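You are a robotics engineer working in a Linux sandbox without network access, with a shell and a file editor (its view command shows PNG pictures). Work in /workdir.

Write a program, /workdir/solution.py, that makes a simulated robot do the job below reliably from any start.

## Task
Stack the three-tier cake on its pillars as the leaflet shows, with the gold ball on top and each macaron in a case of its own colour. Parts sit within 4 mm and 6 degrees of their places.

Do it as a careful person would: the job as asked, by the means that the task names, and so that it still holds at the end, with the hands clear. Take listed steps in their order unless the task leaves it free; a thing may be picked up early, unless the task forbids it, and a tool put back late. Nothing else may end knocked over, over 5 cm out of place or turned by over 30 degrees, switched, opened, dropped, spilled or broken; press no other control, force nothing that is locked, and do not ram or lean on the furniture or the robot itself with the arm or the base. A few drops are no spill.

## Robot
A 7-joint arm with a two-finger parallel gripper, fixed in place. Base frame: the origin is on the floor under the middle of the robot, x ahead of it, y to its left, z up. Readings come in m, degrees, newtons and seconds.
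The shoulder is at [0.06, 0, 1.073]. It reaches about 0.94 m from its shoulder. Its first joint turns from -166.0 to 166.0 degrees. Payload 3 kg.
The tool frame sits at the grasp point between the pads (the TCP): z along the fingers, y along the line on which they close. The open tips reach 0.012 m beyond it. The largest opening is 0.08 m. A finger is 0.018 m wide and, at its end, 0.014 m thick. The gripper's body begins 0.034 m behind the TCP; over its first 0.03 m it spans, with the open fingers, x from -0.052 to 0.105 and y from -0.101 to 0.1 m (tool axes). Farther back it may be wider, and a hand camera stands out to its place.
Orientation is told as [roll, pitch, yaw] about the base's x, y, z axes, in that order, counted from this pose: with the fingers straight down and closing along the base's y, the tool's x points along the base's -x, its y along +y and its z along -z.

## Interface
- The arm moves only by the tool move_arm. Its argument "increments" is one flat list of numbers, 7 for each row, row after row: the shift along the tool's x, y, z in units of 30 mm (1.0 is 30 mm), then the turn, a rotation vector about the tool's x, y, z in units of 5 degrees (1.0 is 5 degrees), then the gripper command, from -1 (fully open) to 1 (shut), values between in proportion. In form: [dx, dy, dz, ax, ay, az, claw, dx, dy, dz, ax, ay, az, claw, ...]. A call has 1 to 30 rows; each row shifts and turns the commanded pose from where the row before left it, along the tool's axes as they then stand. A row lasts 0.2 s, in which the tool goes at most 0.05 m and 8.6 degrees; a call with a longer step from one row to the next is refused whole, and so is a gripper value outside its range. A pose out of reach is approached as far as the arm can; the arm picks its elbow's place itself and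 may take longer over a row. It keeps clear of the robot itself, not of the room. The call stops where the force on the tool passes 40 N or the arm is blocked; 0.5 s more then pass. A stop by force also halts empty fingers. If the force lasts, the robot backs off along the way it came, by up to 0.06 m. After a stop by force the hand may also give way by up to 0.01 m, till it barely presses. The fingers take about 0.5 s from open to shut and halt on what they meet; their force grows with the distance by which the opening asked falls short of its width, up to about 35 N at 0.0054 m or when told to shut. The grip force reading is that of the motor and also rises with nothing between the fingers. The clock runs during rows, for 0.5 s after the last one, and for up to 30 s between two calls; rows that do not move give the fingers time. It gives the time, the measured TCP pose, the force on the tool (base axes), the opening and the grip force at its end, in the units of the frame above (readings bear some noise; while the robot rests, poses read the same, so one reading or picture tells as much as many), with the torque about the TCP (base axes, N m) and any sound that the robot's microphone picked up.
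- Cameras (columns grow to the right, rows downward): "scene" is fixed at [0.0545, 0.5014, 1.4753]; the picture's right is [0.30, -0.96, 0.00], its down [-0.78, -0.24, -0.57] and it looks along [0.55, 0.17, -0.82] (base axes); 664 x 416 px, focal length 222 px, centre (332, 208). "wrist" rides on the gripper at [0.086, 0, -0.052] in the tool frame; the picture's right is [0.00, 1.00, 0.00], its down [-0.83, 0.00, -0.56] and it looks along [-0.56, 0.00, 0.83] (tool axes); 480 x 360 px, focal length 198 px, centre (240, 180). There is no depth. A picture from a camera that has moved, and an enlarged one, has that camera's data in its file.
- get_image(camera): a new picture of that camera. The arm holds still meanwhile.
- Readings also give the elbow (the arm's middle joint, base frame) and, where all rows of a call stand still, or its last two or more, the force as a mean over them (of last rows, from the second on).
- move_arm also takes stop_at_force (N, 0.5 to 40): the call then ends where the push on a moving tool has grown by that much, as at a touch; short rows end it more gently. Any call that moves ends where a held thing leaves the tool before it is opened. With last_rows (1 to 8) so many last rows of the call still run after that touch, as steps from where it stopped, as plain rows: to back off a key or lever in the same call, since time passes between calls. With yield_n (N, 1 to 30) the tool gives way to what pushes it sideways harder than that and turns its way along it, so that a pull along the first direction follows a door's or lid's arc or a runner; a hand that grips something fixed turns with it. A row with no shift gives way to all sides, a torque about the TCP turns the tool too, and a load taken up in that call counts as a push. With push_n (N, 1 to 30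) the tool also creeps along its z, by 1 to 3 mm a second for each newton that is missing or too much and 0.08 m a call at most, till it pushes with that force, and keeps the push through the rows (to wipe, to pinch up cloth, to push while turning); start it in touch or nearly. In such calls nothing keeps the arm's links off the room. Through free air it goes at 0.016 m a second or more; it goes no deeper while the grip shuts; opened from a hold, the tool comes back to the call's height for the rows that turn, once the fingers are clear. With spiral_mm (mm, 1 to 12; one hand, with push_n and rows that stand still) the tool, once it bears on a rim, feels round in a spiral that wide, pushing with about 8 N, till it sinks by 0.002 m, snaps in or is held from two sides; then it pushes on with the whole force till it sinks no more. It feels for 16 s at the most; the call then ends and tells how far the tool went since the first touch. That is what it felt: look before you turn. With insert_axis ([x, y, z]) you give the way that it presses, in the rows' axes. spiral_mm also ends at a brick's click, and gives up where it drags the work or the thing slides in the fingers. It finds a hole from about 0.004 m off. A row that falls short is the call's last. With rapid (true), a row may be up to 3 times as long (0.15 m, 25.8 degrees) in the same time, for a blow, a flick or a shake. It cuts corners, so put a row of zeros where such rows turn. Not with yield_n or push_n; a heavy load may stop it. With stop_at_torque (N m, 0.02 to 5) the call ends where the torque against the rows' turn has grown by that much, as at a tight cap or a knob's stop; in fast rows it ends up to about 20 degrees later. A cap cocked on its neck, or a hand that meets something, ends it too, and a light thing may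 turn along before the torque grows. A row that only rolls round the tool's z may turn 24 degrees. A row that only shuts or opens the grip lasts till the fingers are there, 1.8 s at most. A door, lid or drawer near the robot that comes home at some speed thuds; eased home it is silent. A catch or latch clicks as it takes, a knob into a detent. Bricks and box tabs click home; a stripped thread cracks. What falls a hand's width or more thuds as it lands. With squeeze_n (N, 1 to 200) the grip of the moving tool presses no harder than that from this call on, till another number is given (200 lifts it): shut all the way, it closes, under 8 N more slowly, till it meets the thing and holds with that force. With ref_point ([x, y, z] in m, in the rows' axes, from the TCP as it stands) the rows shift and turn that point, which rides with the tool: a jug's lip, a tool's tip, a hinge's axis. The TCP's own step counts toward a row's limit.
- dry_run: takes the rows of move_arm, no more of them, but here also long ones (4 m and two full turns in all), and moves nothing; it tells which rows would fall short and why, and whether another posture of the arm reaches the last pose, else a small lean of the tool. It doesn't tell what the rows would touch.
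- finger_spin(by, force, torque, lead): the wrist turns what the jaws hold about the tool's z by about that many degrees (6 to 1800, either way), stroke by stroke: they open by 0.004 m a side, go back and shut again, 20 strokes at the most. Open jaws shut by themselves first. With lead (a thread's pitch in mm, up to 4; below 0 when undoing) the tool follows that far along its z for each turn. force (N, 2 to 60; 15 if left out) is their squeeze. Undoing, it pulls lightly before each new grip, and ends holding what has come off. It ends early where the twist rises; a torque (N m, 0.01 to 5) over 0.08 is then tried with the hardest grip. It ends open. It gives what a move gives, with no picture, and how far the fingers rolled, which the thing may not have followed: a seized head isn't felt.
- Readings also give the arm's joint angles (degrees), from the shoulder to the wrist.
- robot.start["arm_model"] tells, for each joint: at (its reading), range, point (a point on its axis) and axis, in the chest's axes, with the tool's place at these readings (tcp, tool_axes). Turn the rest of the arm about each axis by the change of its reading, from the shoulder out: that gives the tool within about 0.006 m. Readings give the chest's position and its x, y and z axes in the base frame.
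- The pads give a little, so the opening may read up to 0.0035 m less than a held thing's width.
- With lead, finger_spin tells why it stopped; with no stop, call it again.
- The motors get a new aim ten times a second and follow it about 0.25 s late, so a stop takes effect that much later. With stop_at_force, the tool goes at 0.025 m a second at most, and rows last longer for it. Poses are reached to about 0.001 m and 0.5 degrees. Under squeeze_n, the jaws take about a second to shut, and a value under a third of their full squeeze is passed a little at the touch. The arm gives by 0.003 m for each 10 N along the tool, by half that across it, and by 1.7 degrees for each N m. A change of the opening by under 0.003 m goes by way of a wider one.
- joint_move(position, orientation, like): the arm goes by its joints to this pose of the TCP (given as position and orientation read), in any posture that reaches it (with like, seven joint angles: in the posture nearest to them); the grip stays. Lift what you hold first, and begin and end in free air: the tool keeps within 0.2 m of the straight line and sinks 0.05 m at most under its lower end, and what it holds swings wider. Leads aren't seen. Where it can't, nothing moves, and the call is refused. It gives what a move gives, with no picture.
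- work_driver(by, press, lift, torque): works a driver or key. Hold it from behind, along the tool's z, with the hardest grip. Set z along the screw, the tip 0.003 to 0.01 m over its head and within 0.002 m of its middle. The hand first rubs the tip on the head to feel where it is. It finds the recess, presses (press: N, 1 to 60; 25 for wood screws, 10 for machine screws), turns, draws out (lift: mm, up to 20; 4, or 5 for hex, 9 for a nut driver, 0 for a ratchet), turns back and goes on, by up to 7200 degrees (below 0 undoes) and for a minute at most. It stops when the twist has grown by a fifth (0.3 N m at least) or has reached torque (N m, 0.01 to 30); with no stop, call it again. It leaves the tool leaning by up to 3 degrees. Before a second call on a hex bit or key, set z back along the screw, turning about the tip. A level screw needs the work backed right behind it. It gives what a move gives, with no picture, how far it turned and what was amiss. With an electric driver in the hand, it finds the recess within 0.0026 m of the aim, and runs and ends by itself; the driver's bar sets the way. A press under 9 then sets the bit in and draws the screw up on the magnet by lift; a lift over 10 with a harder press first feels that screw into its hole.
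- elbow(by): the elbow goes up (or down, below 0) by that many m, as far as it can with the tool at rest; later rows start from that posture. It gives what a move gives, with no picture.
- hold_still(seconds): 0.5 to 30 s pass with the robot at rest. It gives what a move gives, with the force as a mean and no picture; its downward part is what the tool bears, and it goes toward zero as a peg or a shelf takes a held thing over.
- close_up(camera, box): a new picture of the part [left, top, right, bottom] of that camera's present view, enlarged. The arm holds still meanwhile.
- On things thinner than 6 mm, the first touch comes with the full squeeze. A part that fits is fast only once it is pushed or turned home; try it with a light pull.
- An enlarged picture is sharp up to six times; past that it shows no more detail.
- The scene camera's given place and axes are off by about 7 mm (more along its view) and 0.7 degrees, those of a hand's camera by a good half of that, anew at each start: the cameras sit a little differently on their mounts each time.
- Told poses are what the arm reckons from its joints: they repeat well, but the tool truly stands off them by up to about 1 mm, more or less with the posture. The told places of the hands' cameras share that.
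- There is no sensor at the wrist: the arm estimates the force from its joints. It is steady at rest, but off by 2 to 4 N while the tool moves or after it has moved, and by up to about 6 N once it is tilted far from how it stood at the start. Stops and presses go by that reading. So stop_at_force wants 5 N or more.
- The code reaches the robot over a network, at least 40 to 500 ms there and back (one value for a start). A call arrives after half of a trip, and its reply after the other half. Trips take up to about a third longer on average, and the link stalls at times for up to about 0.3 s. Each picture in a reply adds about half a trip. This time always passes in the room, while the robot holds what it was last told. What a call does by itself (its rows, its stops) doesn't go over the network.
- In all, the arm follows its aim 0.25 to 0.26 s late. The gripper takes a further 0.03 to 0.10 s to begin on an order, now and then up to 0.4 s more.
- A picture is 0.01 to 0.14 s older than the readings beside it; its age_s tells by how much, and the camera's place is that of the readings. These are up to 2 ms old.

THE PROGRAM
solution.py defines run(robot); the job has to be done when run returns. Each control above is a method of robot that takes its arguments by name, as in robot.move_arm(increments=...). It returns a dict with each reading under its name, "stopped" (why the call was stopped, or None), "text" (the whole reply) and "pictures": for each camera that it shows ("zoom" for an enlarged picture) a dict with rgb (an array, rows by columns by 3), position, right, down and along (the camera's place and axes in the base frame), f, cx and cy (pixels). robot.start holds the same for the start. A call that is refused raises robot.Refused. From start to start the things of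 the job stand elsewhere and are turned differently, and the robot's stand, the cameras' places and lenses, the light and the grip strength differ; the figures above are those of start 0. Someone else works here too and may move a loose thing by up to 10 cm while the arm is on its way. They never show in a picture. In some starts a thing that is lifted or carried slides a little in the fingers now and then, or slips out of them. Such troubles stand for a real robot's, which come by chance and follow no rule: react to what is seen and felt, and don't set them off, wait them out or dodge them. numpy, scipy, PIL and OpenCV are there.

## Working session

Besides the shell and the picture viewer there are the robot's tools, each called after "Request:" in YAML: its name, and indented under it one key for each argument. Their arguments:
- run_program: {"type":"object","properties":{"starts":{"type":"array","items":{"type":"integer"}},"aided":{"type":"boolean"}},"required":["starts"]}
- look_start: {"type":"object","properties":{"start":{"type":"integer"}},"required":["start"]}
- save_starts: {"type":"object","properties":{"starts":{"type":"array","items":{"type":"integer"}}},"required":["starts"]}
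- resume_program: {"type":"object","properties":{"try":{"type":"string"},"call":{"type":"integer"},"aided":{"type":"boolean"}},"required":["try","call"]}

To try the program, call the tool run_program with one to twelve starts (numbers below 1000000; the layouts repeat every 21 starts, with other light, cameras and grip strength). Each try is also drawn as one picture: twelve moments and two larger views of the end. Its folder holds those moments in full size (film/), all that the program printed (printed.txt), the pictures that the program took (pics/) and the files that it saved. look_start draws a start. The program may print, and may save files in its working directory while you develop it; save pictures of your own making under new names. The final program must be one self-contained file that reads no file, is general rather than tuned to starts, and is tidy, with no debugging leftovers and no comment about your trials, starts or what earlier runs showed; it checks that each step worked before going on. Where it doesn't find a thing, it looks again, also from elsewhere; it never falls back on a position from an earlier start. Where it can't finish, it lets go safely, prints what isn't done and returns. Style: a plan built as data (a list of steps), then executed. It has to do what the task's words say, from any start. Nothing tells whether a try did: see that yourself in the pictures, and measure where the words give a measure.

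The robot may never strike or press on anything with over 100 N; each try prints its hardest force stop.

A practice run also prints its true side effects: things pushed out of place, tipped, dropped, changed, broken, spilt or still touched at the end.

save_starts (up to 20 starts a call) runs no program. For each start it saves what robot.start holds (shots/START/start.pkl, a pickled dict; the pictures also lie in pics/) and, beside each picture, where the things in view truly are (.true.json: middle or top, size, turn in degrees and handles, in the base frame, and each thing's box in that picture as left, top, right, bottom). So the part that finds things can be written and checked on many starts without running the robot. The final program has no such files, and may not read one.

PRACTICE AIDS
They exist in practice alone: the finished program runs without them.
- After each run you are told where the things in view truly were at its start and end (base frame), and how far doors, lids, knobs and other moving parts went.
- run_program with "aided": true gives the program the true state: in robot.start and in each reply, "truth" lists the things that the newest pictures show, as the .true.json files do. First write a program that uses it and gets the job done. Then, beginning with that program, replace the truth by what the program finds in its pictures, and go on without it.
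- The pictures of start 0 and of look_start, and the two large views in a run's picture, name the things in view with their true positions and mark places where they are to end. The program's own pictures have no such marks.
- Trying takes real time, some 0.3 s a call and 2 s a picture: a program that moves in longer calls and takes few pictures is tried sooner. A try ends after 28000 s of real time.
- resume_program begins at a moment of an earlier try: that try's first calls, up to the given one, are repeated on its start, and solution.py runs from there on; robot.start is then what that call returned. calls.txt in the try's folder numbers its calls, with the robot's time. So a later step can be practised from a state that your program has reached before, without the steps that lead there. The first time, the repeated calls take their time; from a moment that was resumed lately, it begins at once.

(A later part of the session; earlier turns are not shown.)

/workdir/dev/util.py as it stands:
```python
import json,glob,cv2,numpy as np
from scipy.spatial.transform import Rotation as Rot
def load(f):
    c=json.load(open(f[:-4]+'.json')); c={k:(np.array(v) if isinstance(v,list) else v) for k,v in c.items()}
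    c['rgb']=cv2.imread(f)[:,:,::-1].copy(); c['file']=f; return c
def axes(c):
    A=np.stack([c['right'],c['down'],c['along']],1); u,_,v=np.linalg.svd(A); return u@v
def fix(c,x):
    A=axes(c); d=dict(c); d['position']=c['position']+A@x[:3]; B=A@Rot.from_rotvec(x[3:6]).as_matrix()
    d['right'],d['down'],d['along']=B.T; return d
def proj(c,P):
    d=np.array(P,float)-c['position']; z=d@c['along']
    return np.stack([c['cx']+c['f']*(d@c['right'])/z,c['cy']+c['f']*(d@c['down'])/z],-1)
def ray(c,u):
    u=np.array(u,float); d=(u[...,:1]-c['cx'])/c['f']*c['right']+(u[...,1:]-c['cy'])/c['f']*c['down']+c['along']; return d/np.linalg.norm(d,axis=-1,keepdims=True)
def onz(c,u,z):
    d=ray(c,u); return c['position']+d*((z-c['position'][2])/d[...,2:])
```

```bash
cd /workdir && cat src/60_hand.py src/70_job.py
```

```text
# -------------------------------------------------------------------------------------------- hand

class Hand:
    """Plans and makes the moves of the hand, its camera and what it holds, clear of the scene."""

    def __init__(self, robot, scene):
        self.robot, self.scene, self.arm = robot, scene, Arm(robot)
        self.lens = Lens(np.median(robot.start["pictures"]["wrist"]["rgb"].reshape(-1, 3), axis=0))
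        self.held = None

    @property
    def load(self):
        """The held part where it is now; its pose in self.held is in the tool's frame."""
        return Thing(self.held.shape, self.arm.pose @ self.held.pose)

    def skin(self):
        load = [self.held.pose(self.held.shape.skin)] if self.held else []
        return np.vstack([HAND_SKIN, finger_skin(self.arm.opening)] + load)

    def room(self, poses, skin, solids, floor=0.0):
        points = np.array([pose(skin) for pose in poses])
        return np.minimum(clearance(points, solids), points[..., 2].min(axis=1) - self.scene.counter - floor)

    def effort(self, poses, solids):
        """How awkward each pose is for the arm; infinite where it is out of reach or a link would hit something."""
        q, reached, links = self.arm.kinematics.solve(poses)
        gaps = np.minimum(clearance(links, solids, 0.12), links[..., 2].min(axis=1) - self.scene.counter)
        return np.where(reached & (gaps > Kinematics.LINK_RADIUS + 0.008), self.arm.kinematics.strain(q), np.inf)

    def rate(self, poses, opening, solids):
        """The cost of working in each pose with the fingers at an opening."""
        body, fingers = self.room(poses, HAND_SKIN, solids), self.room(poses, finger_skin(opening), solids)
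        costs = np.where((body > 0.003) & (fingers > 0.001), 0.0, np.inf)
        clear = np.flatnonzero(np.isfinite(costs))
        if len(clear):
            costs[clear] += self.effort([poses[k] for k in clear], solids)
        leans = np.array([angle_between(pose.axis, -Z) for pose in poses])
        return (costs + 3 * np.square(np.maximum(1 - body / 0.025, 0)) + 3 * np.square(np.maximum(1 - fingers / 0.008, 0))
                + np.square(leans / 45))

    def detour(self, poses):
        here = self.arm.aim
        return np.array([np.linalg.norm(pose.p - here.p) / 0.5 + abs(twist(pose) - twist(here)) / 300 for pose in poses])

    def routes(self, goal, margin):
        """Ways up, across and down that clear the scene, the lowest first."""
        start, skin, solids = self.arm.aim, self.skin(), self.scene.solids()
        ends = np.minimum(self.room([start, goal], skin, solids), margin) - 0.003
        direct = line(start, goal)
        distance, angle = start.gap(goal)
        floor, least = (0.0, ends.min()) if distance < 0.03 and angle < 15 else (0.03, margin)
        if self.room(direct, skin, solids, floor).min() > least:
            yield direct
        for height, pull in itertools.product(np.arange(min(start.p[2], goal.p[2]), CEILING + 0.02, 0.02), (0.0, 0.08, 0.18)):
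            a, b = (end.shifted(max(height - end.p[2], 0) * Z - pull * unit(flat(end.p - SHOULDER))
                                * (apart(end.p, SHOULDER) > 0.45 + pull / 2)) for end in (start, goal))
            legs = line(start, a), line(a, b), line(b, goal)
            if (self.room([a] + legs[1], skin, solids, 0.03).min() > margin
                    and all(self.room(leg, skin, solids).min() > end for leg, end in zip(legs[::2], ends))):
                yield legs[0] + legs[1] + legs[2]

    def travel(self, goal):
        speed, solids = self.held.shape.speed if self.held else Shape.speed, self.scene.solids()
        for margin in (0.02, 0.008):
            plausible = (path for path in self.routes(goal, margin) if np.isfinite(self.effort(path[::-2], solids)).all())
            for path in itertools.islice(plausible, 3):
                if self.arm.can_follow(path):
                    return self.arm.move(path, speed, rest=2)
        raise NoWay("there is no clear way to the next pose")

    def picture(self):
        return View(self.robot.get_image(camera="wrist")["pictures"]["wrist"], self.lens, self.arm.opening)

    def close_up(self, *things):
        """An enlarged picture of the part of the view that holds the things."""
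        camera = self.arm.pose @ CAMERA @ self.lens.mount
        whole = self.robot.start["pictures"]["wrist"]
        size = np.array(whole["rgb"].shape[1::-1])
        local = camera.inverse(np.vstack([thing.pose(thing.shape.skin) for thing in things]))
        pixels = np.clip(size / 2 + whole["f"] * local[:, :2] / np.maximum(local[:, 2:], 0.01), 0, size)
        margin = 0.014 * whole["f"] / max(np.median(local[:, 2]), 0.12)
        half = size / 2 * np.clip(((np.ptp(pixels, axis=0) + 2 * margin) / size).max(), 1 / 6, 1)
        centre = np.clip((pixels.min(axis=0) + pixels.max(axis=0)) / 2, half, size - half)
        reply = self.robot.close_up(camera="wrist", box=[int(round(v)) for v in (*(centre - half), *(centre + half))])
        return View(reply["pictures"]["zoom"], self.lens, self.arm.opening)

    def look_at(self, thing, distance=0.22, slant=18.0, avoid=None):
        """Brings the camera to where it has a free view of a thing, if asked from another side than before."""
        point, solids, poses, costs = thing.middle, self.scene.solids(), [], []
        for spin, off_axis, steeper, farther in itertools.product(range(-90, 200, 30), (12, 26, 42, 56), (-12, 0, 8), (1.0, 1.35)):
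            yaw, angle = azimuth(point) + spin, slant + steeper
            back = np.cos(np.radians(angle)) * Z - np.sin(np.radians(angle)) * heading(yaw)
            poses.append(camera_at(point + distance * farther * back, hand_axes(yaw, off_axis - angle)))
            costs.append(abs(steeper) * slant / 700 + farther + abs(off_axis - 26) / 50
                         + (2 * (angle_between(back, avoid - point) < 15) if avoid is not None else 0))
        costs = np.array(costs) + self.detour(poses)
        costs[(self.room(poses, self.skin(), solids) < 0.022) | (np.array([pose.p[2] for pose in poses]) > CEILING)] = np.inf
        order = [k for k in np.argsort(costs) if np.isfinite(costs[k])]
        marks, others = thing.pose(thing.shape.skin[::3]), self.scene.solids(thing)
        if order:
            costs[order] += self.effort([poses[k] for k in order], solids)
        order = [k for k in np.argsort(costs)[:60] if np.isfinite(costs[k])]
        for k in order:
            costs[k] += 6 * hidden(marks, poses[k](CAMERA.p), others).mean()
        self.travel_to_any([poses[k] for k in sorted(order, key=costs.__getitem__)[:5]])

    def travel_to_any(self, goals):
        for goal in goals:
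            try:
                self.travel(goal)
                return goal
            except NoWay:
                continue
        raise NoWay("there is no clear way to the next pose")


# -------------------------------------------------------------------------------------------- plan

@dataclass(frozen=True)
class Step:
    """Put a part on a tier: its seat is in that tier's frame, and it sinks into the seat by the depth."""
    label: str
    shape: Shape
    base: Tier
    seat: Pose
    depth: float


def make_plan(cases):
    """The leaflet's steps in their order."""
    long_depth, short_depth, cup_depth, stick_depth = 0.060, 0.050, 0.014, 0.040
    return [
        *(Step(f"{colour} macaron into case {k}", MACARONS[colour], BOTTOM, Pose(place), 0.006)
          for k, (colour, place) in enumerate(cases, 1)),
        *(Step(f"long pillar {k} into the bottom tier", LONG, BOTTOM, Pose(socket - long_depth * Z), long_depth)
          for k, socket in enumerate(BOTTOM.sockets, 1)),
        Step("middle tier onto the long pillars", MIDDLE, BOTTOM,
             Pose((BOTTOM.height - long_depth + LONG.length - cup_depth) * Z), cup_depth),
        *(Step(f"short pillar {k} into the middle tier", SHORT, MIDDLE, Pose(socket - short_depth * Z), short_depth)
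          for k, socket in enumerate(MIDDLE.sockets, 1)),
        Step("top tier onto the short pillars", TOP, MIDDLE,
             Pose((MIDDLE.height - short_depth + SHORT.length - cup_depth) * Z), cup_depth),
        Step("gold ball into the top tier", BALL, TOP, Pose((TOP.height - stick_depth) * Z), stick_depth),
    ]


def variants(shape, pose):
    return [pose @ upright(np.zeros(3), yaw) for yaw in shape.turns]


# --------------------------------------------------------------------------------------------- job

class Job:
    ATTEMPTS = 6

    def __init__(self, robot):
        self.robot, self.scene = robot, Scene(robot.start)
        self.hand = Hand(robot, self.scene)
        self.arm, self.glaze = self.hand.arm, None

    # Finding things

    def view_from_above(self, point, height=0.46):
        """A wide view from over a point, or from as near to it as the arm gets."""
        direction = azimuth(point)
        self.hand.travel_to_any([
            camera_at(flat(SHOULDER) + radius * heading(direction) + (self.scene.counter + height) * Z, hand_axes(direction, 18))
            for radius in np.clip(apart(point, SHOULDER), 0.3, 0.62) - np.array([0.0, 0.05, 0.1])])
        return self.hand.picture()

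    def cake_guesses(self):
        for picture in self.robot.start["pictures"].values():
            yield from spot_cake(View(picture, Lens(np.median(picture["rgb"].reshape(-1, 3), axis=0))), self.scene.counter)
        for direction in (0, 45, 90, -45, -90):
            yield from spot_cake(self.view_from_above(SHOULDER + 0.5 * heading(direction)), self.scene.counter)

    def find_cake(self):
        """The bottom tier's rough pose, and an enlarged view of it from above."""
        for guess in self.cake_guesses():
            view = self.view_from_above(guess)
            for centre in spot_cake(view, self.scene.counter):
                self.hand.lens.white = counter_colour(view, centre)
                view = self.hand.close_up(Thing(BOTTOM, Pose(centre)))
                for pose in spot_sockets(BOTTOM, view, Map(centre + BOTTOM.height * Z, 0.12, 0.001), 0.25):
                    return pose, view
        raise Trouble("the bottom tier isn't in sight")

    def socket_views(self, cake):
        views = []
        for spin, pitch, back, height in ((0, 30, 0.0, 0.26), (0, -12, 0.22, 0.26), (0, 0, 0.09, 0.125), (-85, 10, 0.1, 0.26),
                                          (-85, 0, 0.08, 0.125), (90, 10, 0.1, 0.26), (90, 0, 0.08, 0.125), (170, 0, 0.12, 0.2)):
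            yaw = azimuth(cake.p) + spin
            try:
                self.hand.travel(camera_at(cake((BOTTOM.height + height) * Z) - back * heading(yaw), hand_axes(yaw, pitch)))
            except NoWay:
                continue
            views.append(self.hand.close_up(Thing(SOCKETS, cake)))
        return views

    def survey(self):
        """Calibrates the camera, notes what stands where, and gives the cases."""
        scene = self.scene
        cake, overhead = self.find_cake()
        scene.built = [Thing(BOTTOM, cake)]
        scene.built[0].pose = calibrate(self.hand.lens, self.socket_views(cake), cake)
        scene.counter = scene.cake.p[2]
        outward = heading(azimuth(scene.cake.p))
        views = [self.view_from_above(scene.cake.p + left * np.cross(Z, outward) + beyond * outward)
                 for left, beyond in ((0.28, 0.0), (0.1, 0.08), (-0.1, 0.08), (-0.27, 0.1), (-0.38, -0.08))]
        leaflet = find_leaflet(views, scene.cake)
        scene.fixtures += LEAFLET.solids(leaflet) if leaflet else []
        for view in views:
            scene.note(view)
        return read_cases(overhead, scene.cake)

    def search(self, shape):
        """Looks over the counter, beginning near the hand, till a part of this shape is in sight."""
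        around = azimuth(self.scene.cake.p)
        points = [SHOULDER + radius * heading(around + turn_by) for radius, step in ((0.62, 20), (0.4, 30))
                  for turn_by in span(60, step)]
        while points and not self.scene.parts(shape):
            points.sort(key=lambda point: -apart(point, self.arm.pose.p))
            try:
                self.scene.note(self.view_from_above(points.pop(), 0.4))
            except NoWay:
                continue
        if not self.scene.parts(shape):
            raise Trouble(f"no {shape.name} is in sight")

    def remeasure(self, thing, views, least=0.5):
        """Corrects a loose part's pose, and tells whether the last view still shows it there."""
        solids = self.scene.solids(thing)
        pose, _ = measure_loose(thing.shape, views, thing.pose, solids, 0.0045)
        if Gauge(thing.shape, views[-1:], solids).fit(pose, (1, 1, 1, 1, 1, 1), (0.0012,))[1] < least:
            return False
        thing.pose = pose
        return True

    def locate(self, shape):
        """A part of this shape, measured from close by, and the view of it."""
        for _ in range(6):
            self.search(shape)
            guess = min(self.scene.parts(shape), key=lambda thing: apart(thing.middle, SHOULDER))
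            self.hand.look_at(guess, 0.16 + shape.size)
            self.scene.note(self.hand.picture())
            for thing in self.scene.parts(shape):
                if apart(thing.middle, guess.middle) < 0.02:
                    view = self.hand.close_up(thing)
                    if self.remeasure(thing, [view]):
                        return thing, view
                    self.scene.forget(thing)
        raise Trouble(f"no {shape.name} is clear in the pictures")

    def find_feet(self, thing):
        """Turns the top tier's pose to where its feet are; only low views show them."""
        views = []
        for _ in range(3):
            self.hand.look_at(thing, 0.2, 76.0, views[-1].pose.p if views else None)
            views.append(self.hand.close_up(thing))
            thing.pose, support = measure_feet(thing.shape, views, thing.pose, self.scene.solids(thing))
            if support > 0.5 and len(views) > 1:
                return
        raise Trouble("the top tier's feet aren't clear in the pictures")

    def track(self, base, view):
        """Corrects the pose of a tier of the cake by a view taken over it."""
        solids = self.scene.solids(base) + (self.hand.load.solids if self.hand.held else [])
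        pose, support = Gauge(base.shape, [view], solids).fit(base.pose, (2.5, 2.5, 0.5, 0.2, 0.2, 1.0))
        return pose if support > 0.5 else base.pose

    # Picking up

    def grip_costs(self, thing, poses, opening):
        """The cost of each grip (rows) on the part in each of the poses (columns)."""
        hands = [pose @ grip for grip in thing.shape.grips for pose in poses]
        return self.hand.rate(hands, opening, self.scene.solids(thing)).reshape(-1, len(poses)), hands

    def choose_grip(self, thing, targets):
        """The hand poses, best first, that grip a part so that it can be put in one of the target poses."""
        shape = thing.shape
        here, hands = self.grip_costs(thing, variants(shape, thing.pose), shape.opening)
        there = self.grip_costs(thing, targets, shape.width + 0.01)[0].min(axis=1) if targets else np.zeros(len(here))
        costs = (here + there[:, None]).ravel() + 0.5 * self.hand.detour(hands)
        return [hands[k] for k in np.argsort(costs)[:6] if np.isfinite(costs[k])]

    def pick_up(self, thing, view, grips):
        shape, arm = thing.shape, self.arm
        up = thing.pose.axis if thing.pose.lean < 30 else Z
        hover = self.hand.travel_to_any([grip.shifted(shape.hover * up) for grip in grips])
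        grip = thing.pose.inverse @ hover.shifted(-shape.hover * up)
        arm.set_opening(shape.opening, squeeze_n=200)
        if not self.remeasure(thing, [view, self.hand.close_up(thing)], 0.4):
            raise Trouble("it is no longer where it was")
        goal = thing.pose @ grip
        arm.move([goal.shifted(shape.hover * up)])
        arm.touch(goal, 6.0)
        if arm.pose.gap(goal)[0] > 0.003:
            raise Trouble("the fingers met something on the way down")
        if isinstance(shape, UpperTier):
            self.glaze = (self.hand.picture(), thing.pose)
        arm.set_opening(0.0, squeeze_n=shape.squeeze)
        if not -0.006 < arm.opening - shape.width < 0.005:
            raise Trouble("the fingers didn't close on it")
        self.scene.forget(thing)
        self.hand.held, arm.held_width = Thing(shape, shape.settled(grip).inverse), arm.opening
        arm.move([arm.aim.shifted(0.045 * up)], 0.06, rest=2)
        self.measure_held(self.hand.close_up(self.hand.load))

    def measure_held(self, view):
        """Corrects the pose of the part in the hand."""
        held, tool = self.hand.held, self.arm.pose
        gauge = Gauge(held.shape, [view], frame=tool.R)
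        start = gauge.search(tool @ held.pose, held.shape.slides, 0.001)
        fits = [gauge.fit(tool @ held.pose, held.shape.play, start=change) for change in (np.zeros(6), start)]
        pose, support = max(fits, key=lambda found: found[1])
        if support < 0.45:
            return
        if isinstance(held.shape, UpperTier):
            turned, likeness = glaze_turn(held.shape, self.glaze, (view, pose))
            pose = pose @ upright(np.zeros(3), turned if likeness > 0.5 else 0.0)
        held.pose = tool.inverse @ pose

    # Putting down

    def hover_over(self, targets, height):
        """Takes the held part over the handiest of some poses, and gives that pose."""
        held = self.hand.held
        hands = [target @ held.pose.inverse for target in targets]
        costs = self.hand.rate(hands, held.shape.width + 0.01, self.scene.solids()) + 0.3 * self.hand.detour(hands)
        hover = self.hand.travel_to_any([hands[k].shifted(height * Z) for k in np.argsort(costs)[:5] if np.isfinite(costs[k])])
        return hover.shifted(-height * Z) @ held.pose

    def lower(self, target, depth):
        """Lowers the held part till it is in the target pose or meets something, and tells whether it is there."""
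        arm, goal = self.arm, target @ self.hand.held.pose.inverse
        arm.move([goal.shifted(max(arm.aim.p[2] - goal.p[2], depth + 0.006) * Z)], 0.06)
        if depth > 0.03:
            arm.touch(goal.shifted((depth - 0.014) * Z), 7.0)
            if arm.pose.p[2] - goal.p[2] > depth - 0.009:
                return False
            arm.set_opening(0.0, squeeze_n=4)
            arm.touch(goal, 7.0)
            return True
        arm.touch(goal.shifted(-0.002 * Z), 7.0)
        return arm.pose.p[2] - goal.p[2] < 0.003

    def let_go(self):
        """Opens the fingers round the held part, draws them up, and gives the part."""
        arm, thing = self.arm, self.hand.load
        shape = thing.shape
        self.hand.held, arm.held_width = None, 0.0
        if isinstance(shape, UpperTier):
            outward = unit(flat(arm.aim.p - thing.pose.p))
            arm.set_opening(0.0, squeeze_n=3)
            arm.move([arm.aim.turned(turn(np.cross(Z, outward), shape.LEAN - shape.HELD_LEAN), arm.aim(0.004 * Z))], 0.05)
            arm.set_opening(shape.opening - 0.001, 0.0015 * outward)
        else:
            arm.set_opening(shape.width + 0.01)
        arm.move([arm.aim.shifted(0.012 * Z)], 0.04)
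        arm.move([arm.aim.shifted(shape.hover * Z)], 0.1)
        arm.set_opening(FULL_OPENING)
        return thing

    def place(self, step):
        base = self.scene.tier(step.base)
        target = self.hover_over(variants(step.shape, base.pose @ step.seat), step.depth + step.shape.headroom)
        seat = base.pose.inverse @ target
        for _ in range(3):
            self.measure_held(self.hand.close_up(self.hand.load))
            target = self.track(base, self.hand.close_up(base)) @ seat
            if self.lower(target, step.depth):
                return self.let_go()
            self.arm.move([(target @ self.hand.held.pose.inverse).shifted((step.depth + step.shape.headroom) * Z)], 0.06, rest=2)
        raise Trouble("it doesn't go into its seat")

    def check(self, step, thing):
        """Looks whether a part that was let go sits in its seat."""
        self.scene.built.append(thing)
        self.hand.look_at(thing, 0.14 + thing.shape.size)
        view = self.hand.close_up(thing)
        pose, support = Gauge(thing.shape, [view], self.scene.solids(thing)).fit(thing.pose, (2, 2, 1.5, 2, 2, 2))
        if support > 0.4:
            thing.pose = pose

    def fetch(self, step):
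        thing, view = self.locate(step.shape)
        if step.shape is TOP:
            self.find_feet(thing)
        grips = self.choose_grip(thing, variants(step.shape, self.scene.tier(step.base).pose @ step.seat))
        self.pick_up(thing, view, grips)

    def do(self, step):
        if not self.hand.held:
            self.fetch(step)
        self.check(step, self.place(step))

    def recover(self, trouble):
        if isinstance(trouble, Slipped):
            self.hand.held, self.arm.held_width = None, 0.0
        if not self.hand.held:
            self.arm.set_opening(self.arm.opening + 0.01)
            self.arm.follow([self.arm.aim.shifted(min(0.06, CEILING - self.arm.aim.p[2]) * Z)], 0.06)
            self.arm.set_opening(FULL_OPENING)


def run(robot):
    job = Job(robot)
    plan = make_plan(job.survey())
    for step in plan:
        for _ in range(3):
            try:
                job.do(step)
                break
            except Trouble as reason:
                print(f"{step.label}: {reason}")
                job.recover(reason)
        else:
            if job.hand.held or step.shape not in MACARONS.values():
                return
```

```bash
cd /workdir && cat dev/trailer.py dev/off.py dev/stats.py dev/build.sh; cat /tmp/explore.py; ls runs
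```

```text
# ======== dev logging ========
import time as _time, traceback as _tb, pickle as _pk
_LOG=open('log.txt','w'); _S={'truth':{}, 'n':0,'t':0}
np.set_printoptions(precision=1,suppress=True,linewidth=200)
_REC={'truth':[],'items':[]}
_vi=View.__init__
def _vinit(self,*a,**k): _vi(self,*a,**k); self.n=len(_REC['truth'])-1
View.__init__=_vinit
def _p(p): return (p.p.copy(),p.R.copy())
def _snap(h):
    sc=h.scene; g=lambda G:[(t.shape.name,_p(t.pose)) for t in G]
    return dict(counter=sc.counter,fixtures=[(type(f).__name__,dict(f.__dict__)) for f in sc.fixtures],built=g(sc.built),racked=g(sc.racked),loose=g(sc.loose),held=g([h.held]) if h.held else None,aim=_p(h.arm.aim),pose=_p(h.arm.pose),opening=h.arm.opening,white=h.lens.white,mount=_p(h.lens.mount),n=_S['n'],pic=len(_REC['truth'])-1)
def _ser(x):
    if isinstance(x,View): return ('view',x.n,x.opening)
    if isinstance(x,Pose): return ('pose',_p(x))
    if isinstance(x,Thing): return ('thing',x.shape.name,_p(x.pose))
    if isinstance(x,Shape): return ('shape',x.name)
    if isinstance(x,Step): return ('step',x.label)
    if isinstance(x,(list,tuple)): return [_ser(y) for y in x]
    return x
def _log(*a): print(f"[{_S['n']} p{len(_REC['truth'])-1}]",*a,file=_LOG,flush=True)
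def _f(p): return f"{p.p*1e3} yaw {p.yaw:.1f} lean {p.lean:.1f}"
def _h(p): return f"{p.p*1e3} r {apart(p.p,SHOULDER):.2f} twist {twist(p):.0f} lean {angle_between(p.axis,-Z):.0f}"
def _err(shape,pose):
    nm=shape.name.replace('gold ','chocolate '); c=pose(.036*Z) if shape is BALL else pose(shape.middle)
    T=[t for t in _S.get('now',[]) if t['name']==nm]
    if not T: return 'no truth'
    t=min(T,key=lambda t:np.linalg.norm(np.array(t['centre'])-c))
    return f"err {(c-t['centre'])*1e3} tilt {pose.lean:.1f}/{t['tilt']}"+(f" dyaw {wrap(pose.yaw-t['yaw']-45,90):.1f}" if isinstance(shape,Tier) else '')
class _Spy:
    def __init__(s,r): s._r=r; s.start=r.start; s.Refused=r.Refused
    def __getattr__(s,k):
        f=getattr(s._r,k)
        def g(**kw):
            r=f(**kw); _S['n']+=1; _S['t']=r.get('time_s',_S['t'])
            if r.get('pictures'): _S['now']=r.get('truth',[]); _REC['truth'].append(_S['now'])
            if r.get('stopped'): _log('   stopped:',str(r['stopped'])[:110],r.get('ft_force'))
            snd=[l for l in r.get('text','').split('\n') if 'sound' in l.lower() or 'heard' in l.lower()]
            if snd and k!='dry_run': _log('   ',snd)
            if k=='dry_run' and 'would fall short' in r: _log('   dry:',r['text'][:200].replace('\n',' | '))
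            _S['last']=r
            return r
        return g
def _wrap(cls,name,after):
    f=getattr(cls,name)
    def g(self,*a,**k):
        t=_time.process_time()
        h=getattr(self,'hand',self); item=dict(name=name,args=_ser(a),before=_snap(h))
        try: r=f(self,*a,**k)
        except Trouble as e:
            _log(name,'TROUBLE',type(e).__name__,e); item['trouble']=str(e); _REC['items'].append(item); raise
        if name!='travel': item.update(result=_ser(r),after=_snap(h),args_after=_ser(a)); _REC['items'].append(item)
        m=after(self,r,*a,**k)
        if m: _log(name,m,f'({_time.process_time()-t:.1f})')
        return r
    setattr(cls,name,g)
_fit=Gauge.fit
def _gfit(self,*a,**k):
    r=_fit(self,*a,**k); _S.setdefault('sup',[]).append(round(r[1],2)); return r
Gauge.fit=_gfit
_gl=glaze_turn
def glaze_turn(*a):
    r=_gl(*a); _log('   glaze',np.round(r,2).tolist()); return r
_wrap(Job,'survey',lambda s,r:f"cake {_f(s.scene.cake)} mount {s.hand.lens.mount.p*1e3} loose {sorted(t.shape.name[:4] for t in s.scene.loose)} racked {len(s.scene.racked)} fixtures {len(s.scene.fixtures)}")
_wrap(Job,'remeasure',lambda s,r,t,*a,**k:f"{t.shape.name} {r} {_S['sup'][-2:]} {_err(t.shape,t.pose)}")
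_wrap(Job,'find_feet',lambda s,r,t:f"{_S['sup'][-2:]} {_err(t.shape,t.pose)}")
_wrap(Job,'choose_grip',lambda s,r,t,*a:f"{len(r)} {_h(r[0]) if r else ''}")
_wrap(Job,'measure_held',lambda s,r,v:f"{_S['sup'][-2:]} open {s.arm.opening*1e3:.1f} in hand {s.hand.held.middle*1e3} axis {np.degrees(np.arcsin(s.hand.held.pose.axis[:2]))} {_err(s.hand.held.shape,s.hand.load.pose)}")
_wrap(Job,'track',lambda s,r,b,v:f"{_S['sup'][-1]} moved {(r.p-b.pose.p)*1e3} {r.yaw-b.pose.yaw:.1f}")
_wrap(Job,'lower',lambda s,r,t,d:f"{r} off {(s.hand.load.pose.p-t.p)*1e3} F {s.arm.force} hand {_h(s.arm.pose)}")
_wrap(Job,'check',lambda s,r,st,t:f"{_S['sup'][-1]} off seat {((s.scene.tier(st.base).pose@st.seat).inverse(t.middle)-t.shape.middle)*1e3} {_err(t.shape,t.pose)}")
_wrap(Hand,'travel',lambda *a,**k:None)
_wrap(Job,'locate',lambda *a,**k:None)
_wrap(Job,'let_go',lambda *a,**k:None)
_do=Job.do
def _jdo(self,step):
    _log('==',step.label)
    try: return _do(self,step)
    except Trouble as e: _log('TROUBLE',type(e).__name__,e); raise
Job.do=_jdo
_run=run
def run(robot):
    t=_time.time()
    try: _run(_Spy(robot))
    except Exception: print(_tb.format_exc()[-900:]); _log(_tb.format_exc())
    _REC['start']={k:v for k,v in robot.start.items() if k!='pictures'}; _pk.dump(_REC,open('rec.pkl','wb'))
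    _log('end real',round(_time.time()-t),'cpu',round(_time.process_time()))
import sys,glob,json,time,pickle; sys.path.insert(0,'/workdir/dev')
for f in sorted(glob.glob('/workdir/src/[1-8]*.py')): exec(compile(open(f).read(),f,'exec'))
import util
from mont import mont
np.set_printoptions(precision=4,suppress=True,linewidth=170)
def truth0(s): return json.load(open(f'/workdir/shots/{s}/pics/000_scene.true.json'))['things']
def canvas(view,scale=1): return cv2.resize(np.uint8(view.rgb[:,:,::-1]),None,fx=scale,fy=scale,interpolation=cv2.INTER_CUBIC)
def overlay(view,shape,pose,scale=1,col=(0,255,0),im=None,solids=()):
    if im is None: im=canvas(view,scale)
    for e in Gauge(shape,[view],solids).edges(pose):
        for u in view.project(pose(e.points)): cv2.circle(im,tuple(np.int32(((u+.5)*scale-.5)*8)),5,col,-1,cv2.LINE_AA,3)
    return im
def survey_views(s):
    cal=pickle.load(open('/workdir/dev/cals.pkl','rb'))[s]
    lens=Lens(cal[2]); lens.mount=Pose(cal[0],cal[1])
    fs=sorted(glob.glob(f'/workdir/runs/009_start{s}/pics/*.png'))
    V=[View(util.load(f),lens,.08) for f in fs[1:]]
    return V,upright(cal[3],cal[4])

SHAPES={s.name:s for s in [*MACARONS.values(),LONG,SHORT,BOTTOM,SOCKETS,MIDDLE,TOP,BALL,RACK]}
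class Rec:
    def __init__(s,d):
        s.d=d; r=pickle.load(open(d+'/rec.pkl','rb')); s.items=r['items']; s.truth=r['truth']; s.start=r.get('start')
        s.files=[f for f in sorted(glob.glob(d+'/pics/*.png'),key=lambda f:int(f.split('/')[-1].split('_')[0])) if not f.split('/')[-1].startswith('000')]
    def lens(s,snap):
        l=Lens(snap['white']); l.mount=Pose(*snap['mount']); return l
    def view(s,n,snap,opening=None): return View(util.load(s.files[n]),s.lens(snap),snap['opening'] if opening is None else opening)
    def un(s,x,snap):
        if isinstance(x,list): return [s.un(y,snap) for y in x]
        if isinstance(x,tuple):
            if x[0]=='view': return s.view(x[1],snap,x[2])
            if x[0]=='pose': return Pose(*x[1])
            if x[0]=='thing': return Thing(SHAPES[x[1]],Pose(*x[2]))
            if x[0]=='shape': return SHAPES[x[1]]
        return x
    def scene(s,snap):
        sc=Scene.__new__(Scene); sc.counter=snap['counter']; sc.fixtures=[]
        for k,d in snap['fixtures']:
            f=globals()[k].__new__(globals()[k]); f.__dict__.update(d); sc.fixtures.append(f)
        for g in ('built','racked','loose'): setattr(sc,g,[Thing(SHAPES[n],Pose(*p)) for n,p in snap[g]])
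        return sc
    def true(s,n,shape,near):
        T=[t for t in s.truth[n] if t['name']==shape.name.replace('gold ','chocolate ')]
        return min(T,key=lambda t:np.linalg.norm(np.array(t['centre'])-near)) if T else None
def sheet(ims,cols,out='/tmp/m.png',scale=1):
    ims=[cv2.resize(i,None,fx=scale,fy=scale,interpolation=cv2.INTER_AREA) for i in ims]
    while len(ims)%cols: ims.append(ims[0]*0)
    cv2.imwrite(out,np.vstack([np.hstack(ims[i:i+cols]) for i in range(0,len(ims),cols)]))
exec(open('/workdir/dev/off.py').read())
np.set_printoptions(precision=1,suppress=True,linewidth=200)
pat=sys.argv[1]
for d in sorted(glob.glob(pat)):
    r=Rec(d); prev=None; out=[]
    for it in r.items:
        if it['name']=='choose_grip': prev=None
        if it['name']=='measure_held' and 'after' in it:
            sh=SHAPES[it['after']['held'][0][0]]; n=it['args'][0][1]; tool=Pose(*it['before']['pose']); est=tool@Pose(*it['after']['held'][0][1])
            c=est(.036*Z) if sh is BALL else est(sh.middle); t=r.true(n,sh,c)
            if t is None or np.linalg.norm(c-t['centre'])>.04: prev=None; continue
            loc=tool.inverse(np.array(t['centre']))*1e3
            if prev is not None and np.linalg.norm(loc-prev)>1.8: out.append(f"{sh.name} p{n} slid {loc-prev} esterr {(c-t['centre'])*1e3} tilt {est.lean:.0f}/{t['tilt']}")
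            prev=loc
    print(d,out)
#!/bin/bash
# build.sh [extra dev files...]
cd /workdir; cat src/*.py "$@" > solution.py; python3 -m py_compile solution.py && wc -l solution.py

def run(robot):
    robot=_Spy(robot)
    job=Job(robot); job.survey(); sc=job.scene; h=job.hand; arm=job.arm
    def tr(shape):
        t=[t for t in _S['last']['truth'] if t['name']==shape.name]
        return t[0] if t else None
    def st(thing):
        t=tr(thing.shape); return f"o{arm.opening*1e3:.1f} g{_S['last'].get('grip_force')} z{t['centre'][2]*1e3:.0f} t{t['tilt']}"
    def shot(tag,thing):
        v=h.picture(); _REC['items'].append(dict(name=tag,args=_ser([v,thing]),before=_snap(h)))
    shape=MIDDLE
    for lean,depth,soft,phase in ((22,.012,0,11.25),(26,.012,10,11.25),(30,.012,10,11.25),(26,.012,0,11.25),(22,.012,10,11.25),(22,.012,0,0),(34,.011,10,11.25)):
        L_=[f'== {lean} {depth} {soft} {phase}']
        try:
            thing,view=job.locate(shape)
            th=np.radians(lean); L=depth/np.cos(th); w=min(.003/np.cos(th)+L*np.tan(th),.003*np.cos(th)+.016*np.sin(th))+(.0018 if not phase else 0)
            def g(side):
                axes=turn(X,-lean)@hand_axes(side); A=np.array([0,shape.rim-.003,shape.RIM_TOP])
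                return Pose(A+w/2*np.cross(axes[:,2],-X)+(L-FINGER_TIP)*axes[:,2],axes)
            hands=[thing.pose@upright(np.zeros(3),y+phase)@g(s) for y in np.arange(0,360,22.5) for s in (0,180)]
            c=h.rate([x.shifted(.002*unit(flat(x.p-thing.pose.p))+.002*Z) for x in hands],w,sc.solids(thing))+.3*h.detour(hands)
            hover=h.travel_to_any([hands[k].shifted(.07*Z) for k in np.argsort(c)[:5]])
            grip=thing.pose.inverse@hover.shifted(-.07*Z)
            arm.set_opening(w+.004,squeeze_n=200)
            job.remeasure(thing,[view,h.close_up(thing)],.4)
            goal=thing.pose@grip; out=unit(flat(goal.p-thing.pose.p)); back=.016*Z+(.016*np.tan(th)-.003)*out
            arm.move([goal.shifted(.054*Z+back),goal.shifted(back+.01*Z)],.08)
            s1=arm.follow([goal.shifted(back),goal],.012,stop_at_force=9.); arm.move([arm.aim],rest=2)
            L_.append(f'touch {bool(s1)} {(arm.pose.p-goal.p)[2]*1e3:.1f} w{w*1e3:.1f}')
            shot('open',thing); base=arm.aim
            if soft:
                arm.set_opening(0.,squeeze_n=soft); L_.append('soft '+st(thing))
                arm.follow([base.shifted(.003*Z)],.02,rest=1); L_.append('up3 '+st(thing))
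            arm.set_opening(0.,squeeze_n=200); L_.append('shut '+st(thing))
            s1=arm.follow([base.shifted(.016*Z)],.03,rest=4); L_.append('lift '+st(thing)); shot('lifted',thing)
            z0=tr(shape)['centre'][2]
            for q in (32,29,26,23,20,17,14):
                arm.follow([arm.aim],rest=6,squeeze_n=q); L_.append(f'{q}: '+st(thing))
                if tr(shape)['centre'][2]<z0-.004: break
            arm.touch(base,12.)
            arm.set_opening(w+.005); L_.append('free '+st(thing))
            arm.follow([arm.aim.shifted(back),arm.aim.shifted(.054*Z+back)],.04); L_.append('away '+st(thing))
            arm.set_opening(.08)
        except Trouble as e:
            L_.append(f'TROUBLE {e}'); job.recover(e)
        _log(' | '.join(L_))
    _pk.dump(_REC,open('rec.pkl','wb'))
002_start3
003_start3
004_start0
005_start0
006_start0
006_start3
007_start3
008_start0
009_start0
009_start1
009_start2
009_start3
009_start4
009_start5
009_start6
009_start7
009_start8
009_start9
010_start3
011_start0
011_start5
012_start0
012_start1
012_start2
012_start3
012_start4
012_start5
012_start6
012_start7
012_start8
012_start9
013_start0
013_start3
013_start5
014_start3
014_start5
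```

View /workdir/start0/pics/000_scene.png

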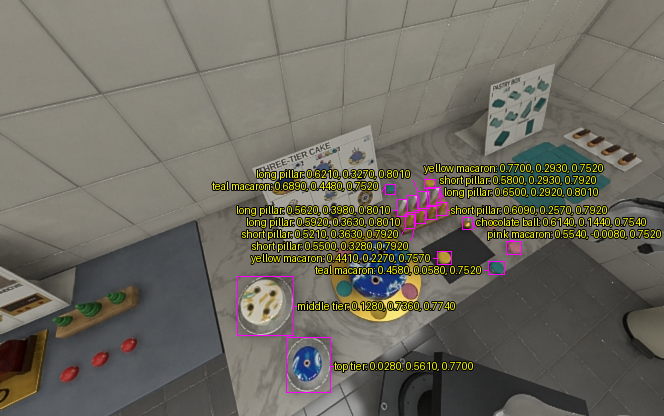

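```bash
cd /workdir && cat runs/014_start3/log.txt | cut -c1-420 | grep == ; cat runs/014_start5/log.txt | cut -c1-420 | grep ==; nproc; free -g
```

```text
[63 p19] == 22 0.012 0 11.25 | touch False 1.6 w8.5 | shut o6.2 g44.3 z781 t7 | lift o6.2 g45.0 z796 t7 | 32: o5.9 g25.2 z779 t5 | free o13.3 g0.2 z774 t0 | away o13.3 g0.0 z774 t0
[88 p24] == 26 0.012 10 11.25 | touch False 1.6 w9.7 | soft o9.6 g21.3 z774 t0 | up3 o9.6 g21.7 z774 t0 | shut o9.3 g45.1 z774 t0 | lift o9.3 g45.0 z788 t0 | 32: o9.3 g27.5 z788 t0 | 29: o9.3 g28.1 z788 t0 | 26: o9.3 g28.1 z788 t0 | 23: o10.5 g22.9 z780 t6 | free o15.5 g0.8 z774 t0 | away o15.5 g0.0 z774 t0
[115 p29] == 30 0.012 10 11.25 | touch False 1.9 w10.6 | soft o10.2 g12.1 z775 t1 | up3 o10.2 g11.7 z775 t1 | shut o9.9 g41.5 z775 t1 | lift o9.9 g41.4 z788 t1 | 32: o9.9 g27.5 z788 t1 | 29: o9.9 g27.9 z788 t1 | 26: o9.9 g27.0 z788 t1 | 23: o9.9 g22.8 z789 t1 | 20: o9.9 g23.1 z789 t1 | 17: o11.2 g18.0 z780 t6 | free o17.7 g2.2 z774 t0 | away o15.8 g0.0 z774 t0
[135 p34] == 26 0.012 0 11.25 | touch False 1.6 w9.7 | shut o6.5 g44.7 z784 t10 | lift o6.5 g45.2 z801 t11 | 32: o6.5 g26.3 z778 t4 | free o14.6 g0.0 z774 t0 | away o14.6 g0.0 z774 t0
[163 p39] == 22 0.012 10 11.25 | touch True 1.4 w8.5 | soft o7.7 g25.0 z776 t2 | up3 o8.1 g26.3 z774 t0 | shut o8.1 g26.3 z774 t0 | lift o0.0 g0.1 z774 t0 | 32: o0.0 g0.2 z774 t0 | 29: o0.0 g0.0 z774 t0 | 26: o0.0 g0.2 z774 t0 | 23: o0.0 g0.1 z774 t0 | 20: o0.0 g0.0 z774 t0 | 17: o0.0 g0.0 z774 t0 | 14: o0.0 g0.1 z774 t0 | free o13.0 g0.0 z774 t0 | away o13.0 g0.1 z774 t0
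[186 p44] == 22 0.012 0 0 | touch False 1.3 w10.3 | shut o6.8 g45.5 z780 t6 | lift o6.8 g45.4 z795 t7 | 32: o7.1 g27.9 z795 t7 | 29: o7.1 g28.1 z794 t7 | 26: o7.1 g27.6 z794 t6 | 23: o8.4 g22.0 z778 t5 | free o15.2 g1.5 z774 t0 | away o14.9 g0.0 z774 t0
[211 p49] == 34 0.011 10 11.25 | touch False 1.5 w11.4 | soft o11.2 g12.2 z774 t0 | up3 o11.2 g11.7 z774 t0 | shut o10.5 g38.3 z774 t0 | lift o10.5 g38.1 z789 t1 | 32: o10.9 g27.7 z789 t1 | 29: o10.9 g27.8 z789 t1 | 26: o10.9 g28.2 z789 t1 | 23: o11.8 g21.9 z780 t6 | free o16.1 g0.1 z774 t0 | away o16.1 g0.2 z774 t0
[65 p19] == 22 0.012 0 11.25 | touch False 1.1 w8.5 | shut o6.5 g29.2 z779 t6 | lift o6.4 g29.0 z795 t6 | 32: o6.4 g28.9 z795 t6 | 29: o6.5 g28.6 z793 t5 | 26: o5.3 g28.8 z778 t4 | free o13.4 g0.1 z774 t0 | away o13.4 g0.0 z774 t0
[93 p24] == 26 0.012 10 11.25 | touch False 0.3 w9.7 | soft o0.0 g0.0 z774 t0 | up3 o0.0 g0.0 z774 t0 | shut o0.0 g0.1 z774 t0 | lift o0.0 g0.0 z774 t0 | 32: o0.0 g0.1 z774 t0 | 29: o0.0 g0.1 z774 t0 | 26: o0.0 g0.1 z774 t0 | 23: o0.0 g0.0 z774 t0 | 20: o0.0 g0.1 z774 t0 | 17: o0.0 g0.0 z774 t0 | 14: o0.0 g0.0 z774 t0 | free o15.0 g0.2 z774 t0 | away o15.0 g0.0 z774 t0
[123 p31] == 30 0.012 10 11.25 | touch False 1.2 w10.6 | soft o10.0 g8.3 z775 t1 | up3 o10.1 g8.7 z774 t0 | shut o9.7 g28.7 z774 t0 | lift o9.7 g28.9 z789 t1 | 32: o9.7 g28.9 z789 t1 | 29: o9.7 g29.0 z789 t1 | 26: o9.7 g29.2 z789 t1 | 23: o9.7 g29.1 z789 t1 | 20: o11.0 g19.3 z779 t6 | free o16.6 g1.0 z774 t0 | away o15.8 g0.0 z774 t0
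[147 p36] == 26 0.012 0 11.25 | touch False 0.9 w9.7 | shut o6.4 g29.4 z783 t9 | lift o6.4 g28.9 z800 t10 | 32: o6.4 g29.0 z800 t10 | 29: o6.4 g28.9 z800 t10 | 26: o6.4 g28.8 z800 t10 | 23: o6.4 g29.0 z800 t10 | 20: o5.2 g16.7 z777 t4 | free o14.6 g0.1 z774 t0 | away o14.6 g0.1 z774 t0
[175 p41] == 22 0.012 10 11.25 | touch True 1.2 w8.5 | soft o8.0 g12.2 z774 t0 | up3 o8.2 g12.0 z774 t0 | shut o8.2 g12.0 z774 t0 | lift o8.9 g29.3 z780 t7 | 32: o8.8 g28.7 z780 t6 | 29: o8.8 g28.8 z780 t6 | 26: o8.8 g28.9 z780 t6 | 23: o8.8 g29.1 z780 t6 | 20: o3.6 g16.8 z776 t3 | 17: o3.6 g16.6 z776 t3 | 14: o3.6 g16.7 z776 t3 | free o14.0 g0.0 z774 t0 | away o14.0 g0.1 z774 t0
[199 p46] == 22 0.012 0 0 | touch False 0.6 w10.3 | shut o7.6 g29.0 z775 t1 | lift o7.6 g28.9 z789 t1 | 32: o7.7 g28.9 z789 t1 | 29: o7.7 g28.7 z789 t1 | 26: o7.7 g29.4 z789 t1 | 23: o7.7 g28.5 z788 t0 | 20: o9.0 g18.2 z780 t6 | free o15.2 g0.2 z774 t0 | away o14.9 g0.1 z774 t0
[206 p48] == 34 0.011 10 11.25 | TROUBLE there is no clear way to the next pose
2
               total        used        free      shared  buff/cache   available
Mem:               3           0           3           0           0           3
Swap:              0           0           0
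```

```bash
cd /workdir && ls runs/002_start3 runs/002_start3/pics runs/003_start3/pics runs/004_start0/pics | head -80; ls pics shots/3 shots/3/pics
```

```text
runs/002_start3:
calls.txt
film
film.png
pics
printed.txt
solution.py

runs/002_start3/pics:
000_scene.json
000_scene.png
000_wrist.json
000_wrist.png
001_zoom.json
001_zoom.png
002_zoom.json
002_zoom.png
003_zoom.json
003_zoom.png
004_zoom.json
004_zoom.png

runs/003_start3/pics:
000_scene.json
000_scene.png
000_wrist.json
000_wrist.png
002_scene.json
002_scene.png
003_zoom.json
003_zoom.png
005_scene.json
005_scene.png
006_zoom.json
006_zoom.png
008_wrist.json
008_wrist.png
009_zoom.json
009_zoom.png
010_zoom.json
010_zoom.png
011_zoom.json
011_zoom.png
012_zoom.json
012_zoom.png

runs/004_start0/pics:
000_scene.json
000_scene.png
000_wrist.json
000_wrist.png
001_zoom.json
001_zoom.png
003_zoom.json
003_zoom.png
008_wrist.json
008_wrist.png
009_zoom.json
009_zoom.png
011_wrist.json
011_wrist.png
012_zoom.json
012_zoom.png
015_wrist.json
015_wrist.png
016_zoom.json
016_zoom.png
020_wrist.json
020_wrist.png
021_zoom.json
021_zoom.png
022_zoom.json
022_zoom.png
pics:

shots/3:
pics
start.pkl

shots/3/pics:
000_scene.json
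000_scene.png
000_scene.true.json
000_wrist.json
000_wrist.png
000_wrist.true.json
```

```bash
cd /workdir && python3 -c "
import cv2,numpy as np
fs=['runs/004_start0/pics/001_zoom.png','runs/004_start0/pics/003_zoom.png','runs/003_start3/pics/009_zoom.png','runs/003_start3/pics/010_zoom.png','runs/003_start3/pics/011_zoom.png','runs/003_start3/pics/012_zoom.png']
ims=[cv2.resize(cv2.imread(f),(480,360)) for f in fs]
cv2.imwrite('/tmp/m.png',np.vstack([np.hstack(ims[:3]),np.hstack(ims[3:])]))
"
```

```text
(no output)
```

View /tmp/m.png

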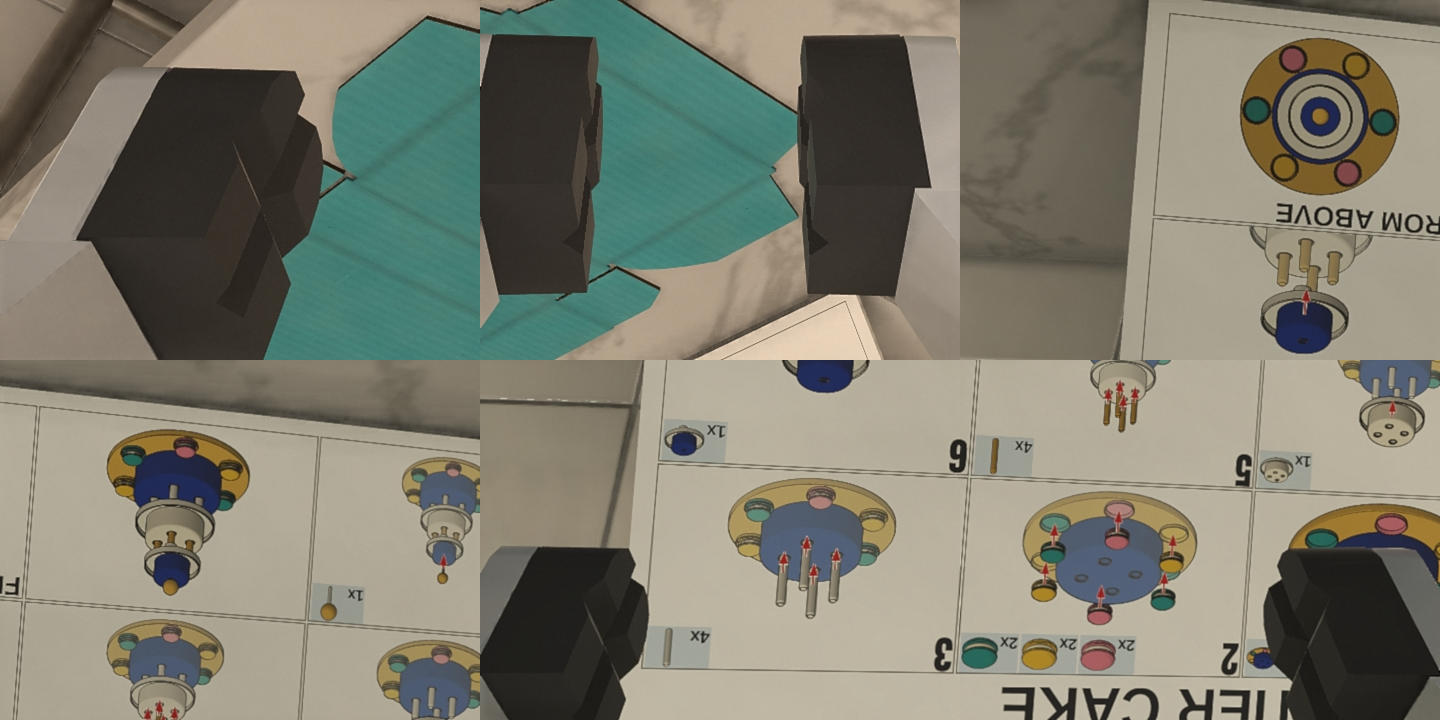

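```bash
cd /workdir && python3 -c "
import cv2,numpy as np
ims=[cv2.imread(f'shots/{s}/pics/000_scene.png') for s in (1,2,3,4,5,6,7,8,9)]
ims=[i[60:416,60:664] for i in ims]
cv2.imwrite('/tmp/m.png',np.vstack([np.hstack(ims[i:i+3]) for i in (0,3,6)]))
"
```

```text
(no output)
```

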